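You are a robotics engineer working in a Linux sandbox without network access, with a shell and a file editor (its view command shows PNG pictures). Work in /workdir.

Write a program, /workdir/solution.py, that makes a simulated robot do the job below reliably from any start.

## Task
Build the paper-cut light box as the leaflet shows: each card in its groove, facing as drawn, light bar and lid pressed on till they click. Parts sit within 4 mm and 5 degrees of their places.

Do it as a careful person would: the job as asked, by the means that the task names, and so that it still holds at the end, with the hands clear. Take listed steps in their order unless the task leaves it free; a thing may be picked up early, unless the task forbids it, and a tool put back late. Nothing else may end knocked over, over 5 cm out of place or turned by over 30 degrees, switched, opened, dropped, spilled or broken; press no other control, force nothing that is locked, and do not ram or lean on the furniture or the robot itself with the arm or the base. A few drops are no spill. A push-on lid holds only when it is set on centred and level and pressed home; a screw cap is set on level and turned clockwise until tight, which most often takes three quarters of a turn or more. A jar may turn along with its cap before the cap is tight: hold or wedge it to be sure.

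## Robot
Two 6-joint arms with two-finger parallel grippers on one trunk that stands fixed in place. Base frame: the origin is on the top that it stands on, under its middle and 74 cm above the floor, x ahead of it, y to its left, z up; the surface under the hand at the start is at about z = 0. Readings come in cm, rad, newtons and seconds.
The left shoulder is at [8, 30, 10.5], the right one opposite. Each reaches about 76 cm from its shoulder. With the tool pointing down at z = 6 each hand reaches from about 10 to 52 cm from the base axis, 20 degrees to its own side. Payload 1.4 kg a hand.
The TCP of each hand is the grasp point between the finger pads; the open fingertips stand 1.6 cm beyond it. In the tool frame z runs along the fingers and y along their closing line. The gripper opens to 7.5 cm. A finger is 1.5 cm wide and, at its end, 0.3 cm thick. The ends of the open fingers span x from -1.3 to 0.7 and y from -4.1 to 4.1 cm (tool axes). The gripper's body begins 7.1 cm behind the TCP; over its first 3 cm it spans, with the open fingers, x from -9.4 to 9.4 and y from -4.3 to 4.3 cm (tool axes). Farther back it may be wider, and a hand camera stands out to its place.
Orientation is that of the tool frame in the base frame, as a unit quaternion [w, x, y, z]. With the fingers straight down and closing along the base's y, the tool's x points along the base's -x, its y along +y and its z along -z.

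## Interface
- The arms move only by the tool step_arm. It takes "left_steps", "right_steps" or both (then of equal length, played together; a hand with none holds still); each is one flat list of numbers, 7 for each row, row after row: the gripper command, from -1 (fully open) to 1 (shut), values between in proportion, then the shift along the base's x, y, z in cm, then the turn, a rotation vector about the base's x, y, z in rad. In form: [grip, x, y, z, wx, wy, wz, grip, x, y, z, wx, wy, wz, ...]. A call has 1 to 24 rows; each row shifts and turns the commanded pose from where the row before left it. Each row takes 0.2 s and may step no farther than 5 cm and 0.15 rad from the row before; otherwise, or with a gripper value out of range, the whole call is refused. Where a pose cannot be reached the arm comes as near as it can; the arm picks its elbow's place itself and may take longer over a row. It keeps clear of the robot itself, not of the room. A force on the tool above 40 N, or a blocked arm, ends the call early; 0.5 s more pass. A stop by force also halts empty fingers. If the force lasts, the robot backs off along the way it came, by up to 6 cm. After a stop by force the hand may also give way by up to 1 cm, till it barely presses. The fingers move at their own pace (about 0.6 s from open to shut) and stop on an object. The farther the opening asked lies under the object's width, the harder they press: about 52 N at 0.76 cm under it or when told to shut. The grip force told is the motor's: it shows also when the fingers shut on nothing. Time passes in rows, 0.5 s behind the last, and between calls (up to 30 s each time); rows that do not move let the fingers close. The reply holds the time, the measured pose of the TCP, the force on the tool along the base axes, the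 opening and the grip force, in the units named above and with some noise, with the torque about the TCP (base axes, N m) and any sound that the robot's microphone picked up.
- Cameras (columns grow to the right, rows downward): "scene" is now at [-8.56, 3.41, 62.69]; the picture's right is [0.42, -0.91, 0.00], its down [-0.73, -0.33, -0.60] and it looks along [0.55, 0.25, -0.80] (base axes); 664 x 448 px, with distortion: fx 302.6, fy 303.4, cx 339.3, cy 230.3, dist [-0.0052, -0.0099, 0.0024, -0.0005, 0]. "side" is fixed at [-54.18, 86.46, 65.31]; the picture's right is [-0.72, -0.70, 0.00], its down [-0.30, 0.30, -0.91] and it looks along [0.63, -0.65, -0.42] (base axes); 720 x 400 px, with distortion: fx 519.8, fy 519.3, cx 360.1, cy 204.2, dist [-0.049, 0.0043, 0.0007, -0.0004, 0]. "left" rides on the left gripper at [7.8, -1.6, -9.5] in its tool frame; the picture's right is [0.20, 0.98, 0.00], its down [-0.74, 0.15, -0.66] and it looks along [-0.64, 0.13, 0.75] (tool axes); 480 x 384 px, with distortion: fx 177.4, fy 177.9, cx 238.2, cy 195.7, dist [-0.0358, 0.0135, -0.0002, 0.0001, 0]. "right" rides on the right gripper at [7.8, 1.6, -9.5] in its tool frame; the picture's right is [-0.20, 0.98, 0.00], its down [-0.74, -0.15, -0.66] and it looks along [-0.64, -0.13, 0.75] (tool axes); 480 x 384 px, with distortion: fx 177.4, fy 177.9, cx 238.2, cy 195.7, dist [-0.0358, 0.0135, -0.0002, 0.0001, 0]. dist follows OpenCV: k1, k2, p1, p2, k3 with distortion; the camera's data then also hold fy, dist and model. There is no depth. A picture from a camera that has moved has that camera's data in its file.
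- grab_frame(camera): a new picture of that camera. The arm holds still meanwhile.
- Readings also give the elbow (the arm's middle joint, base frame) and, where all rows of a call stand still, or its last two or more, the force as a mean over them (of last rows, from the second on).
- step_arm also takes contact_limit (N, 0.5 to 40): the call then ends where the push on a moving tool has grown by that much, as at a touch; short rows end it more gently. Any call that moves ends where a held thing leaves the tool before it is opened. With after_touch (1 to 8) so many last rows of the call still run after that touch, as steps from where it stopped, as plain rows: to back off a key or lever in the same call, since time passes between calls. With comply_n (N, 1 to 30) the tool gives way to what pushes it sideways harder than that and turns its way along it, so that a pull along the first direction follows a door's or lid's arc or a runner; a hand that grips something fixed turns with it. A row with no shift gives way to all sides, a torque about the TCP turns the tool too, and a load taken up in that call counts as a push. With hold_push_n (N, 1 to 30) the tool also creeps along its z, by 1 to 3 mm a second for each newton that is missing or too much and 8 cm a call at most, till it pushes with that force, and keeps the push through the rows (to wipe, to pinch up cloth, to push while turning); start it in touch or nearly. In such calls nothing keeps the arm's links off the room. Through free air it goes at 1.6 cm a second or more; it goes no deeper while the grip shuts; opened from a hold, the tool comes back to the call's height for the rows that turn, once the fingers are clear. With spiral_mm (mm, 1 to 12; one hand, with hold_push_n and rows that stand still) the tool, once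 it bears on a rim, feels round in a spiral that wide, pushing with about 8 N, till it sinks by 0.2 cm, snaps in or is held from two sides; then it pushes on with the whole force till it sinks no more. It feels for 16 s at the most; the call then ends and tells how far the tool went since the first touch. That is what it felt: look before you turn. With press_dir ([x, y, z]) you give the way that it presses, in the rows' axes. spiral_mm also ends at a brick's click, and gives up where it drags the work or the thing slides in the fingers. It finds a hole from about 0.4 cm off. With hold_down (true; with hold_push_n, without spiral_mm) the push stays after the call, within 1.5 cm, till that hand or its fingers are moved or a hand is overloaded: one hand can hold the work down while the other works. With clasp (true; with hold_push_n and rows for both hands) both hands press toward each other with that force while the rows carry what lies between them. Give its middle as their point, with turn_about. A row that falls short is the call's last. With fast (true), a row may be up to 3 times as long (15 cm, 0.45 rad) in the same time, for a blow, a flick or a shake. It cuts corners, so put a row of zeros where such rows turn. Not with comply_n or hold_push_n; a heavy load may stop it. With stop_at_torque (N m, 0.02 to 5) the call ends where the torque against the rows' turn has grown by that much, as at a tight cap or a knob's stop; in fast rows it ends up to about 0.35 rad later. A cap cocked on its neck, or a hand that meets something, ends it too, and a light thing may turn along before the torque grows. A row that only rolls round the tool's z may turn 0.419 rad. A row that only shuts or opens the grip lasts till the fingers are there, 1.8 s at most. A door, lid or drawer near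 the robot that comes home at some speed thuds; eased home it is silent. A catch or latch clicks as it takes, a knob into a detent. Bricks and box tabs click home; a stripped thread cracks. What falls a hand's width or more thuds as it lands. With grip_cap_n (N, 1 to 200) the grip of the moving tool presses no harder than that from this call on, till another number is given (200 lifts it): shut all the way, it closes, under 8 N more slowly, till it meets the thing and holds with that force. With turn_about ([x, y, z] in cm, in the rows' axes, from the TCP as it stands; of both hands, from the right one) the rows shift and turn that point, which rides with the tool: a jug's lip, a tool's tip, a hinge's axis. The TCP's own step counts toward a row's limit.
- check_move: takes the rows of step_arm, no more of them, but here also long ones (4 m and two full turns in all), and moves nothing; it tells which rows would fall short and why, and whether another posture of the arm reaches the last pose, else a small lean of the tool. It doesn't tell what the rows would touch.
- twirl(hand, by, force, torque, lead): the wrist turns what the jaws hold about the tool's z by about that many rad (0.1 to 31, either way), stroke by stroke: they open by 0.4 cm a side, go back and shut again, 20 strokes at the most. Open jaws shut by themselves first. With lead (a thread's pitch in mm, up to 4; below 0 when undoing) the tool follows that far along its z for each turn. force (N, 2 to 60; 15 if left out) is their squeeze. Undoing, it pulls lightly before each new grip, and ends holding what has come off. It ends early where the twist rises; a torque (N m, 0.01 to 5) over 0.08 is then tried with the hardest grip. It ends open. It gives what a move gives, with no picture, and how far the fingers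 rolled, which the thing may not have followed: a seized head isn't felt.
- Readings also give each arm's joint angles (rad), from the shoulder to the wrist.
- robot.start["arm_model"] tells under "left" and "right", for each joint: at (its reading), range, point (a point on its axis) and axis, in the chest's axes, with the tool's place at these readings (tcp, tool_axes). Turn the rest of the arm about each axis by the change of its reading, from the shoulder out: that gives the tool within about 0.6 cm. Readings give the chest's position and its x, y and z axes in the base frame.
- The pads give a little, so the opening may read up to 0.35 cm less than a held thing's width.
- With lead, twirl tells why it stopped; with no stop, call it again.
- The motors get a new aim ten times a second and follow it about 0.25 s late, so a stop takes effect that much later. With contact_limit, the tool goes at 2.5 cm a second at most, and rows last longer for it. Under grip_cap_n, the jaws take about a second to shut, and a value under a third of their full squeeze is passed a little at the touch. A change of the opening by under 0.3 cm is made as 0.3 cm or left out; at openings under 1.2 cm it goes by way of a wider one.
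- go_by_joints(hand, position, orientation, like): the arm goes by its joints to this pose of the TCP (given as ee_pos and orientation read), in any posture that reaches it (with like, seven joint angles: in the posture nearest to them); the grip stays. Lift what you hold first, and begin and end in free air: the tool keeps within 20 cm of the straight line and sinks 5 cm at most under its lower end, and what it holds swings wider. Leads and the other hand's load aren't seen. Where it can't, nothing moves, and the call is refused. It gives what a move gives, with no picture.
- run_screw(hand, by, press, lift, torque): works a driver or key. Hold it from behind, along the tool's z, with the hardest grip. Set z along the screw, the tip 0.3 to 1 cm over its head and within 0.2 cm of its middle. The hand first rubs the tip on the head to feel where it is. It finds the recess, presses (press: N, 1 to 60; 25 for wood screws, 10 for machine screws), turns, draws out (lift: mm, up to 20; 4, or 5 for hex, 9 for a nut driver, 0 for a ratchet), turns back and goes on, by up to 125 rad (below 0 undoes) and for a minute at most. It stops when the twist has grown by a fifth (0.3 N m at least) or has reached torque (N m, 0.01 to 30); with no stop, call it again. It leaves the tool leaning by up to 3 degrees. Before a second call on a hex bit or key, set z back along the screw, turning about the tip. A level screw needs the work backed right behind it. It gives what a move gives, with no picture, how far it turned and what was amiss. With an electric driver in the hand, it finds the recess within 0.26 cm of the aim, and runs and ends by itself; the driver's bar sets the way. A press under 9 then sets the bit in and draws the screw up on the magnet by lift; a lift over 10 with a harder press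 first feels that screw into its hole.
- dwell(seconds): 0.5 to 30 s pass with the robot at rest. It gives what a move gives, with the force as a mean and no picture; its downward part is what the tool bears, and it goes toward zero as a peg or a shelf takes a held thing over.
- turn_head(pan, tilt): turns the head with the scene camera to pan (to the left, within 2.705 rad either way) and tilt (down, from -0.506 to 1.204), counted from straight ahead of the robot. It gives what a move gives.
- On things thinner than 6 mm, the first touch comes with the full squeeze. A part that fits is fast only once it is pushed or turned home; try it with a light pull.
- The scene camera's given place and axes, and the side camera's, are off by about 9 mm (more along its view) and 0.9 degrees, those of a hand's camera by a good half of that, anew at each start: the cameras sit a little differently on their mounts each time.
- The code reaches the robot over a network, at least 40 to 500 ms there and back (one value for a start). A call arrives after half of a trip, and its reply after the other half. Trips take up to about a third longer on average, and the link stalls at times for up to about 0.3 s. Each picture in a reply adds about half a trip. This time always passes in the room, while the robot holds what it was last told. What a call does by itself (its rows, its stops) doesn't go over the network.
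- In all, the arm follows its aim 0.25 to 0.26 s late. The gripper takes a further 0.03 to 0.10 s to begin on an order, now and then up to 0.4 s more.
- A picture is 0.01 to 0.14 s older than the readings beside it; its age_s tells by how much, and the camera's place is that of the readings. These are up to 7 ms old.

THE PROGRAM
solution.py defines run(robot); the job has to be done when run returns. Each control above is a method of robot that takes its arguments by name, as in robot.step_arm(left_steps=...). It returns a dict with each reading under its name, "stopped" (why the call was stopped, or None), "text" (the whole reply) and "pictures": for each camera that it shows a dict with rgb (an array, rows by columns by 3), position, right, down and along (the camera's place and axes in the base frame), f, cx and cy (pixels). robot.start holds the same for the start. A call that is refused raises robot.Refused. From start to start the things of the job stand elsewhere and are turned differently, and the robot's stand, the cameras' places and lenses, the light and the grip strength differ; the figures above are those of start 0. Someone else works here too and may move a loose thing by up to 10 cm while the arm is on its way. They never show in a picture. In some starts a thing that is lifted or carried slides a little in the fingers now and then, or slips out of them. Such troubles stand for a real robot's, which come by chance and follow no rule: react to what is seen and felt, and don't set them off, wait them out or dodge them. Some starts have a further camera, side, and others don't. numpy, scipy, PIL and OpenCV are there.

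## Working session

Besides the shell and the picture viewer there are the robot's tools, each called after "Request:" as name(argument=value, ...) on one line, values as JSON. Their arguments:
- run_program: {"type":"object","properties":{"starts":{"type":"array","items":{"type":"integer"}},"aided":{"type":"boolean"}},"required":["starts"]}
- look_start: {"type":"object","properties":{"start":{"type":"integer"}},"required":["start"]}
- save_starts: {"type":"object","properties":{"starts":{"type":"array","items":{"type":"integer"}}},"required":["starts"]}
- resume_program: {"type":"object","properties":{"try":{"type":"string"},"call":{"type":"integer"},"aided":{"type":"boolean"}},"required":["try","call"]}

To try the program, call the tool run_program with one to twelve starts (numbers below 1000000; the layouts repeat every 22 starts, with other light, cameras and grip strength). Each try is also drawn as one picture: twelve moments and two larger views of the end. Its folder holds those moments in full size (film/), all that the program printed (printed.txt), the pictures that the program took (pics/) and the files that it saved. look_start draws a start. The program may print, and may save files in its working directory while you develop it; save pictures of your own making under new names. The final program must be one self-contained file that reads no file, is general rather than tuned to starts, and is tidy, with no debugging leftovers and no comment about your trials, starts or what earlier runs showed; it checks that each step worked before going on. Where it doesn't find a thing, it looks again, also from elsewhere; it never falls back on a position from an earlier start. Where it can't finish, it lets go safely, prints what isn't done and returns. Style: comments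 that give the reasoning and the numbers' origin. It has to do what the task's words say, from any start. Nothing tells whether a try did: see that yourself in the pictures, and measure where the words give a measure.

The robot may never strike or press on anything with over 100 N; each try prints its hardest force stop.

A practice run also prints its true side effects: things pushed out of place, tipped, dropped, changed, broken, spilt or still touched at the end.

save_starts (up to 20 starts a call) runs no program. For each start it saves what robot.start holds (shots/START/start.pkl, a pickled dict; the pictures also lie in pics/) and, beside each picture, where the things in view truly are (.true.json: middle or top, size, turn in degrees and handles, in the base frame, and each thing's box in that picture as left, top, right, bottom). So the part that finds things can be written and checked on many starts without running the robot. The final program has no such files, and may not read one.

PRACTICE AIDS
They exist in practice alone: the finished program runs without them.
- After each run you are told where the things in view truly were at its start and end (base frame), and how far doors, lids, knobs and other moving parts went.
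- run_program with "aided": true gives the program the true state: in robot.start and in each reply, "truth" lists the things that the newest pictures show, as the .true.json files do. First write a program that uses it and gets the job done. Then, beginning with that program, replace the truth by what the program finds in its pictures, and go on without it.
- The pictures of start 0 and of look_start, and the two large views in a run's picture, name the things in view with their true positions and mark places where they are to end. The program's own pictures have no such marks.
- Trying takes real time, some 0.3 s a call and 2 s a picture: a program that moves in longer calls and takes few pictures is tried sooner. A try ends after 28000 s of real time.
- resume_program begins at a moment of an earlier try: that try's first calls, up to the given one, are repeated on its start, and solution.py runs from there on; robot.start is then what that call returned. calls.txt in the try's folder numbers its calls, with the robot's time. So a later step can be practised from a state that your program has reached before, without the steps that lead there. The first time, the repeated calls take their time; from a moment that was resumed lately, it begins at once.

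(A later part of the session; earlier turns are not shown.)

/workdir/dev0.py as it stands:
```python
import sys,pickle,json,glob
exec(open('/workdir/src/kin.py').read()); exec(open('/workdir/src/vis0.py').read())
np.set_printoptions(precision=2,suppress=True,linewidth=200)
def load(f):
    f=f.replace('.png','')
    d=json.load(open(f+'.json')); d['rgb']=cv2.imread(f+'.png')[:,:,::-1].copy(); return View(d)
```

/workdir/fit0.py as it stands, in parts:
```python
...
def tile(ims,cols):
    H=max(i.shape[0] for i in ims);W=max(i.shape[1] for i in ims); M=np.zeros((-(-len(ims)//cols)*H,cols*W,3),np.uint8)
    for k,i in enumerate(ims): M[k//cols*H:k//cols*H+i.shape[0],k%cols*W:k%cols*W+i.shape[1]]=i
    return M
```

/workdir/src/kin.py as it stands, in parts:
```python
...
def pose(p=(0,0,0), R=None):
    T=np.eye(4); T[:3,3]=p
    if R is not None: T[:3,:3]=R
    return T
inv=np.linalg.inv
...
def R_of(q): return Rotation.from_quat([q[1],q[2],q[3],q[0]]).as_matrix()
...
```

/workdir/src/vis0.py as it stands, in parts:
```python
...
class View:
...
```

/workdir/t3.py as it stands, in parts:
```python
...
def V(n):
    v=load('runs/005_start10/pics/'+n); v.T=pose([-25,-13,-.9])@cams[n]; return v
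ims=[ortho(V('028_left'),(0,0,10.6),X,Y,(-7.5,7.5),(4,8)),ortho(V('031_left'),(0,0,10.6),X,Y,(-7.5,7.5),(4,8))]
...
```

Request:
run_program(starts=[1], aided=true)

```text
start 1: the program ran to its end; ended at 267 s after 96 calls; force stops 0; side effects: none; picture: runs/008_start1/film.png
truly, at the start (base frame, cm): scalloped mount middle [27.3, 33.5, 5.9], turned -90.0 degrees; grass layer middle [32.4, 33.5, 5.9], turned -90.0 degrees; owl layer middle [18.3, -7.5, 5.9], turned -90.0 degrees; tree layer middle [22.8, 33.5, 5.9], turned -90.0 degrees; fir layer middle [28.2, -7.5, 5.9], turned -90.0 degrees; hill layer middle [23.4, -7.5, 5.9], turned -90.0 degrees; sky layer middle [37.0, 33.5, 5.9], turned -90.0 degrees; battery light bar middle [19.8, 33.2, 1.7], turned -87.0 degrees; light box lid middle [39.4, -4.7, 2.4], turned -93.0 degrees; washi tape roll middle [42.9, -41.0, 1.7], turned -90.0 degrees; pink page frame middle [27.5, -29.5, 1.9], turned -90.0 degrees; sequin pot middle [42.9, -49.0, 2.0], turned -90.0 degrees; light box case middle [25.0, 13.0, 6.2], turned -90.0 degrees; teal cover front middle [26.9, -46.9, 3.3], turned to 12.0 degrees (shut 90.0, open 0.0); light box leaflet middle [58.6, 13.0, 13.3], turned -90.0 degrees; teal cover spine middle [26.9, -54.8, 1.9], turned to -0.0 degrees (shut 90.0, open 0.0)
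truly, at the end (base frame, cm): scalloped mount middle [27.3, 33.5, 5.9], turned -90.0 degrees; grass layer middle [32.4, 33.5, 5.9], turned -90.0 degrees; owl layer middle [18.3, -7.5, 5.9], turned -90.0 degrees; tree layer middle [22.8, 33.5, 5.9], turned -90.0 degrees; fir layer middle [28.2, -7.5, 5.9], turned -90.0 degrees; hill layer middle [23.4, -7.5, 5.9], turned -90.0 degrees; sky layer middle [37.0, 33.5, 5.9], turned -90.0 degrees; battery light bar middle [19.8, 33.2, 1.7], turned -87.0 degrees; light box lid middle [39.4, -4.7, 2.4], turned -93.0 degrees; washi tape roll middle [42.9, -41.0, 1.7], turned -90.0 degrees; pink page frame middle [27.5, -29.5, 1.9], turned -90.0 degrees; light box case middle [25.0, 13.0, 6.2], turned -90.0 degrees; sequin pot middle [42.9, -49.0, 2.0], turned -90.0 degrees; teal cover front middle [26.9, -46.9, 3.3], turned to 12.0 degrees (shut 90.0, open 0.0); teal cover spine middle [26.9, -54.8, 1.9], turned to -0.0 degrees (shut 90.0, open 0.0); book box project board middle [31.5, -58.0, 0.9], turned -90.0 degrees
truly, parts that move: teal cover front turns from 90 (shut) to 0 (open) degrees: 12 at the start, 12 to 12 on the way, 12 at the end; teal cover spine turns from 90 (shut) to 0 (open) degrees: -0 at the start, -0 to -0 on the way, -0 at the end
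 -9   9 -17  -6  -3] tip mm [-2.34  3.56 -0.98] fk [-0.43  0.02 -0.24]
ff top [ 0  2 -2  8 -6 -3] tip mm [ 2.03  0.53 -0.1 ] fk [-0.24  0.26 -0.1 ]
ff [ 0  2  0 -4 -6 -3] tip mm [-0.79  2.27 -0.1 ] fk [-0.08  0.18 -0.03]
ff [ 2  3  0 -6 -6 -3] tip mm [-0.97  2.57  0.  ] fk [-0.1  -0.16 -0.06]
ff [ 0  2  1 -5 -6 -5] tip mm [-0.92  2.11  0.  ] fk [-0.04 -0.09 -0.14]
ff [ 0  1 -2 -3 -6 -5] tip mm [-0.92  2.21 -0.8 ] fk [-0.18  0.09  0.1 ]
dith top [ 2  0 -3  8 -6 -3] tip mm [ 2.26  0.43 -0.9 ] fk [-0.2  -0.15 -0.15]
dith [ 0  0  0 -4 -6 -3] tip mm [-0.76  1.57 -0.6 ] fk [-0.   -0.39 -0.07]
dith [-2 -1  2 -6 -6 -3] tip mm [-1.59  2.18 -0.49] fk [-0.28  0.3  -0.21]
dith [-2 -2  3 -6 -6 -3] tip mm [-1.39  2.08 -0.69] fk [-0.34  0.36 -0.44]
dith [-2  1  0 -5 -6 -5] tip mm [-1.36  1.77 -0.6 ] fk [ 0.02  0.07 -0.17]
dith top [ 0  2 -5 10 -5 -5] tip mm [ 1.46  0.13 -0.9 ] fk [-0.43  0.04 -0.2 ]
dith [ 0 -4  6 -4 -5 -5] tip mm [-0.49  1.34  0.1 ] fk [-0.52  0.32 -0.17]
dith [ 0 -3  3 -6 -5 -5] tip mm [-1.31  1.47 -0.7 ] fk [-0.36 -0.14 -0.27]
dith [-3  0  1 -1 -5 -6] tip mm [-0.74  0.84 -0.2 ] fk [-0.3   0.23 -0.13]
dith [-2 -2  5 -7 -5 -6] tip mm [-0.97  1.41 -0.3 ] fk [ 0.36  0.11 -0.55]
plain top [-2 -2  0 10 -5 -6] tip mm [ 2.6  -1.01 -0.2 ] fk [-0.04  0.03  0.02]
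plain [-2 -9 11 -6 -5 -8] tip mm [0.4  0.14 0.5 ] fk [-0.05 -0.06  0.09]
plain [ -3 -13  10 -10  -5  -8] tip mm [-1.53  0.92 -0.78] fk [-0.29  0.09  0.16]
plain [ -2  -9  10 -12  -5  -8] tip mm [-1.79  1.48 -0.39] fk [-0.07  0.11 -0.25]
plain [-2 -9  7 -9 -5 -8] tip mm [-1.29  1.48 -1.09] fk [ 0.2   0.25 -0.21]
ff top [-2  2 -5 15 -5 -8] tip mm [ 2.93 -1.02 -0.8 ] fk [ 0.15  0.34 -0.37]
ff [ 0  3 -5  3 -5 -8] tip mm [-1.01  1.26 -1.  ] fk [-0.6   0.06 -0.15]
ff [ 0  3 -4  1 -5 -8] tip mm [-0.71  1.36 -0.6 ] fk [-0.09  0.03  0.06]
ff [-2  4 -4  2 -5 -8] tip mm [-0.67  0.6  -0.6 ] fk [ 0.12 -0.31 -0.19]
ff [-2 -1  2  2 -5 -8] tip mm [-0.17  0.5  -0.1 ] fk [-0.59  0.33 -0.19]
dith top [-2  2 -7 14 -5 -8] tip mm [ 2.2  -0.98 -1.1 ] fk [ 0.06  0.08 -0.05]
dith [-2 -2  2  1 -5 -8] tip mm [-0.    0.37 -0.2 ] fk [-0.08  0.21 -0.07]
dith [-2  3 -4 -1 -5 -8] tip mm [-1.57  1.14 -1.1 ] fk [ 0.15 -0.23 -0.33]
dith [ -3  -2  -1   1  -5 -10] tip mm [-0.86  0.   -0.8 ] fk [-0.4  -0.24  0.19]
dith [ -5  -2   4  -2  -5 -10] tip mm [-0.86 -0.1   0.1 ] fk [-0.03  0.02 -0.12]
0.8 257.8 0.78 0.1
0.9 259.1 0.38 0.0
0.8 260.6 0.73 0.1
0.7 262.2 1.13 0.2
1 263.4 0.0 35.8
0.85 264.7 0.61 0.1
1 265.8 0.0 38.7
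0.6 267.1 1.49 0.0
```

```bash
cd /workdir && head -48 runs/008_start1/printed.txt | cut -d'f' -f1-3 | sed 's/ fk.*//'
```

```text
left dq [   5 -114  -29   -7    7    2] lag [ 11 -22 -16 -17  20   6] [-1.2, 1.3, -3.5] 7.5
left dq [ 526 -483  227   70 -447 -941] lag [  7 -21  19  15 -22 -20] [4.8, -0.6, 4.9] 7.5
still [  7 -17  11  15 -15 -13] tip mm [ 9.32  0.32 -0.99]
still [  7 -17  11  15 -15 -13] tip mm [ 9.08  0.46 -0.99]
still [  7 -17  11  15 -15 -13] tip mm [ 8.85  0.49 -1.09]
still [  7 -17  11  15 -15 -13] tip mm [ 8.85  0.49 -1.09]
still [  7 -17  11  15 -15 -13] tip mm [ 8.75  0.49 -1.09]
d1 [-1 -5 -1  4 -8 -4] tip mm [ 1.96  0.67 -1.94]
d1 [ 3 -5 -2 -5 -6 -4] tip mm [-0.61  3.08 -2.16]
d1 [-5 -6 -1 -1 -6 -3] tip mm [-0.77  0.34 -2.11]
d1 [ 2 -5  2  3 -6 -1] tip mm [ 2.34  0.37 -0.92]
d1 [ 1 -8  2 -8 -4  0] tip mm [-1.27  2.18 -2.1 ]
d1 [-2 -8  5 -1 -1  1] tip mm [ 0.15 -0.86 -0.86]
d1 [ 1 -7  4  0 -7  3] tip mm [ 2.63  1.06 -0.39]
d1b [  6  -1  -2 -11  11   7] tip mm [-3.33  0.5  -0.69]
d1b [  6   2  -1 -12  -5  -5] tip mm [-1.83  4.09 -0.65]
d1b [-4 -7  0  6 -8 -4] tip mm [ 2.11 -0.21 -1.79]
d1b [ 3 -7  2 -5  6 -1] tip mm [-1.49 -0.17 -1.31]
d1b [  7  -3  -6 -12   4   9] tip mm [-2.35  3.25 -2.89]
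d1b [  2 -10   3  -1  -4   8] tip mm [ 2.27  0.98 -1.36]
d1b [-3  1 -8  6 -1 -5] tip mm [-0.76 -0.1  -2.53]
d2 [ 0 -5 -2 -3  0  2] tip mm [-0.31  0.73 -1.5 ]
d2 [ 1 -4 -1 -2 -2 -1] tip mm [-0.29  1.16 -1.96]
d2 [ 4 -2 -4 -2  1  2] tip mm [ 0.07  1.18 -1.78]
d2 [ 0 -6  0 -3 -1 -1] tip mm [-0.93  0.57 -1.74]
d2 [ 1 -3 -5  1  0 -1] tip mm [-0.55  0.42 -2.05]
d2 [ 3  0 -6  0 -2  3] tip mm [-0.7   1.33 -1.76]
d2 [ 2 -4 -2  0 -1  2] tip mm [ 0.17  1.09 -1.76]
ff0 [-5  5 -3  3 -7  0] tip mm [0.3  0.19 0.19] 
ff1 [ 1  3 -2  3 -2  0] tip mm [0.35 0.12 0.39] 
ff2 [ 1  0  4 -2  0  2] tip mm [0.07 0.01 0.99] 
ff0 [ 6  4 -3  5  9  6] tip mm [ 0.81 -1.2  -0.01] 
ff1 [ 1  0 -3 -1  0 -1] tip mm [-0.72  0.46 -1.07] 
ff2 [ 2  0  0 -1  0  1] tip mm [0.28 0.35 0.01] 
ff0 [-3 -1 -1 -2 -4 -1] tip mm [-0.6   0.99 -0.62] 
ff1 [ 1 -1 -1  1  1 -1] tip mm [-0.27  0.14 -0.32] 
ff2 [ 1 -1 -1  1  1 -1] tip mm [-0.13  0.01 -0.32] 
ff0 [ 3  3 -4 -1 -4  3] tip mm [ 0.18  2.16 -1.21] 
ff1 [ 1  3  0 -1 -4 -2] tip mm [ 0.3   1.59 -0.11] 
ff2 [ 1  1  0 -1  3  2] tip mm [-0.49 -0.06  0.  ] 
ff0 [ 0  4 -5  1  6 -2] tip mm [-2.35 -0.55 -0.59] 
ff1 [ 0 -2 -1  1  2  5] tip mm [-0.01 -0.48 -0.88] 
ff2 [-4  6 -1  1 -6 -2] tip mm [0.2  1.09 0.74] 
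ff0 [ 1  1 -2 -3  0  2] tip mm [-0.84  1.74 -0.64] 
ff1 [ 1  1  0  0  0 -2] tip mm [-0.34  0.8  -0.23] 
ff2 [ 1  1  0  0  0 -2] tip mm [-0.34  0.8  -0.23] 
descents
plain top [ 0  3  0  5 -6 -3] tip mm [2.21 0.73 0.5 ]
```

```bash
cd /workdir
cat > t4.py <<'EOF'
exec(open('fit0.py').read())
def grid(f,x0,y0,x1,y1,sc,g=1.0):
    i=cv2.imread(f)[y0:y1,x0:x1]
    c=(255*(cv2.resize(i,None,fx=sc,fy=sc,interpolation=cv2.INTER_CUBIC)/255.)**(1/g)).astype(np.uint8)
    for x in range(x0,x1,20):
        cv2.putText(c,str(x),((x-x0)*sc,12),0,0.45,(0,0,255),1)
        for y in range(y0,y1,20):
            cv2.drawMarker(c,(int((x-x0+.5)*sc),int((y-y0+.5)*sc)),(0,0,255),0,5)
            if x==x0: cv2.putText(c,str(y),(0,(y-y0)*sc),0,0.45,(0,0,255),1)
    return c
if __name__=='__main__':
  P='runs/005_start10/pics/'
  cv2.imwrite('v/a.png',tile([grid(P+'003_left.png',60,150,400,384,4,2.2),grid(P+'008_left.png',60,150,400,384,4,2.2)],1))
EOF
python3 t4.py; cat runs/005_start10/pics/003_left.json
```

```text
{"position": [30.99, 27.51, 24.12], "right": [-0.2003, 0.9786, -0.0469], "down": [0.6284, 0.165, 0.7601], "along": [0.7517, 0.1227, -0.648], "f": 177.4, "cx": 238.2, "cy": 195.7, "fy": 177.9, "dist": [-0.0358, 0.0135, -0.0002, 0.0001, 0], "model": "radial", "age_s": 0.11}
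```

View /workdir/v/a.png

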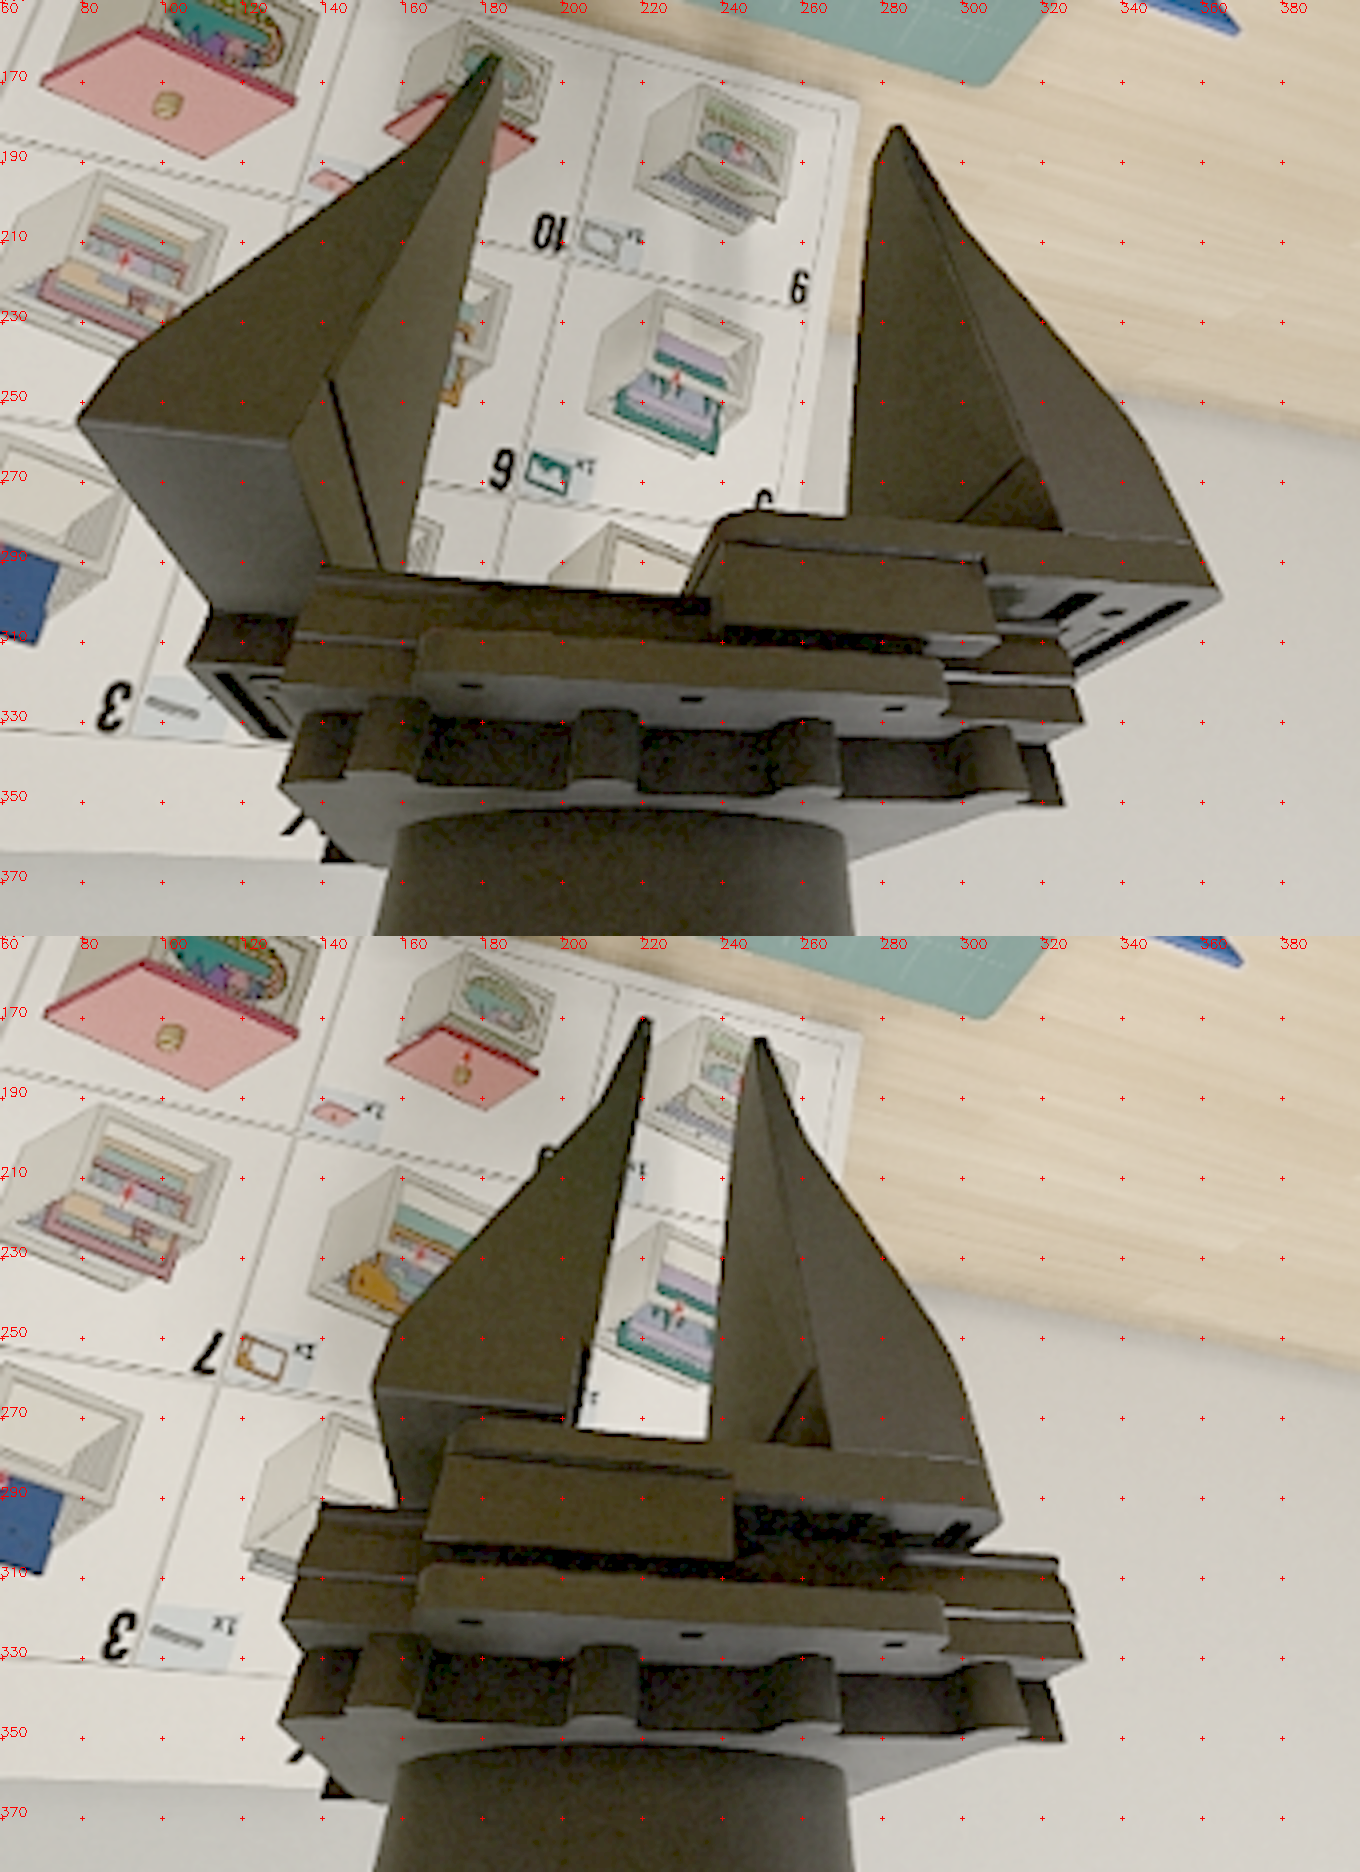

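```bash
cd /workdir && cat > t5.py <<'EOF'
exec(open('fit0.py').read())
for s_ in (0,1,2,10):
  s=pickle.load(open(f'shots/{s_}/start.pkl','rb'))
  for h in('left','right','scene'):
    v=View(s['pictures'][h])
    if h=='scene': print(v.read[:3,3],v.f,v.c,s['head pan, tilt']); continue
    M=inv(pose(s[h+'_ee_pos'],R_of(s[h+'_orientation'])))@v.read
    print(h,M[:3,3],M[:3,2],v.f,v.c,v.k*100)
    if h=='left': ML=M;vl=v
def tri(a,b,sg):
    r=vl.ray([a,b])@ML[:3,:3].T; o=[ML[:3,3]-sg*3.75*Y,ML[:3,3]-sg*.95*Y]
    t=np.linalg.lstsq(np.c_[r[0],-r[1]],o[1]-o[0],rcond=None)[0]
    return (o[0]+t[0]*r[0]+o[1]+t[1]*r[1])/2
for a,b,sg in [((183,163.5),(221,170),-1),((165,183),(209,192),-1),((90,238),(157,249),-1),((79,253),(152.5,263),-1),((132,258),(202,267),-1),((283.5,181),(249,175),1),((278,190),(245,184),1),((300,208),(261,202),1),((345,260),(297,253),1),((365,298),(309.5,296),1),((315,264),(263,257),1),((240,278),(173,271),1)]:
    print(a,sg,tri(a,b,sg))
for a,sg in [((185,172),-1),((180,200),-1),((172,235),-1),((161,290),-1),((278,190),1),((275,220),1),((271,275),1)]:
    r=vl.ray([a])[0]@ML[:3,:3].T; o=ML[:3,3]-sg*3.75*Y; print('inner',a,o-r*o[1]/r[1])
EOF
python3 t5.py
```

```text
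left [ 7.72 -1.62 -9.62] [-0.64  0.13  0.75] [177.4 177.9] [238.2 195.7] [-3.58  1.35 -0.02  0.01  0.  ]
right [ 7.78  1.66 -9.53] [-0.64 -0.13  0.75] [177.4 177.9] [238.2 195.7] [-3.58  1.35 -0.02  0.01  0.  ]
[-8.56  3.41 62.69] [302.6 303.4] [339.3 230.3] [0.431, 0.925]
left [ 7.85 -1.65 -9.58] [-0.64  0.13  0.75] [177.4 177.9] [238.2 195.7] [-3.58  1.35 -0.02  0.01  0.  ]
right [ 7.73  1.64 -9.53] [-0.64 -0.13  0.75] [177.4 177.9] [238.2 195.7] [-3.58  1.35 -0.02  0.01  0.  ]
[-8.51  2.76 62.47] [342.  342.9] [339.3 230.3] [0.353, 0.953]
left [ 7.79 -1.67 -9.59] [-0.64  0.13  0.75] [177.4 177.9] [238.2 195.7] [-3.58  1.35 -0.02  0.01  0.  ]
right [ 7.77  1.68 -9.51] [-0.64 -0.13  0.76] [177.4 177.9] [238.2 195.7] [-3.58  1.35 -0.02  0.01  0.  ]
[-7.71  0.33 62.84] [284.8 285.5] [339.3 230.3] [0.04, 0.908]
left [ 7.83 -1.71 -9.58] [-0.64  0.13  0.75] [177.4 177.9] [238.2 195.7] [-3.58  1.35 -0.02  0.01  0.  ]
right [ 7.74  1.65 -9.51] [-0.64 -0.13  0.75] [177.4 177.9] [238.2 195.7] [-3.58  1.35 -0.02  0.01  0.  ]
[-8.2   3.14 62.99] [317.5 318.3] [339.3 230.3] [0.382, 0.89]
(183, 163.5) -1 [ 0.44 -0.54  1.67]
(165, 183) -1 [ 0.3  -1.11 -0.75]
(90, 238) -1 [ 0.46 -2.86 -5.26]
(79, 253) -1 [ 0.56 -2.8  -5.98]
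(132, 258) -1 [ 0.63 -0.8  -5.98]
(283.5, 181) 1 [ 0.43 -0.27  1.67]
(278, 190) 1 [-0.54 -0.37  1.72]
(300, 208) 1 [ 0.23  0.47 -0.97]
(345, 260) 1 [ 0.4   1.97 -4.73]
(365, 298) 1 [ 0.38  2.04 -6.69]
(315, 264) 1 [ 0.25  0.15 -5.06]
(240, 278) 1 [ 0.41 -3.84 -6.21]
inner (185, 172) [ 1.01  0.   -0.11]
inner (180, 200) [-0.2   0.   -1.45]
inner (172, 235) [-1.17  0.   -3.4 ]
inner (161, 290) [-2.79  0.   -5.83]
inner (278, 190) [-1.16  0.    2.52]
inner (275, 220) [-2.88  0.    0.52]
inner (271, 275) [-5.49  0.   -3.09]
```

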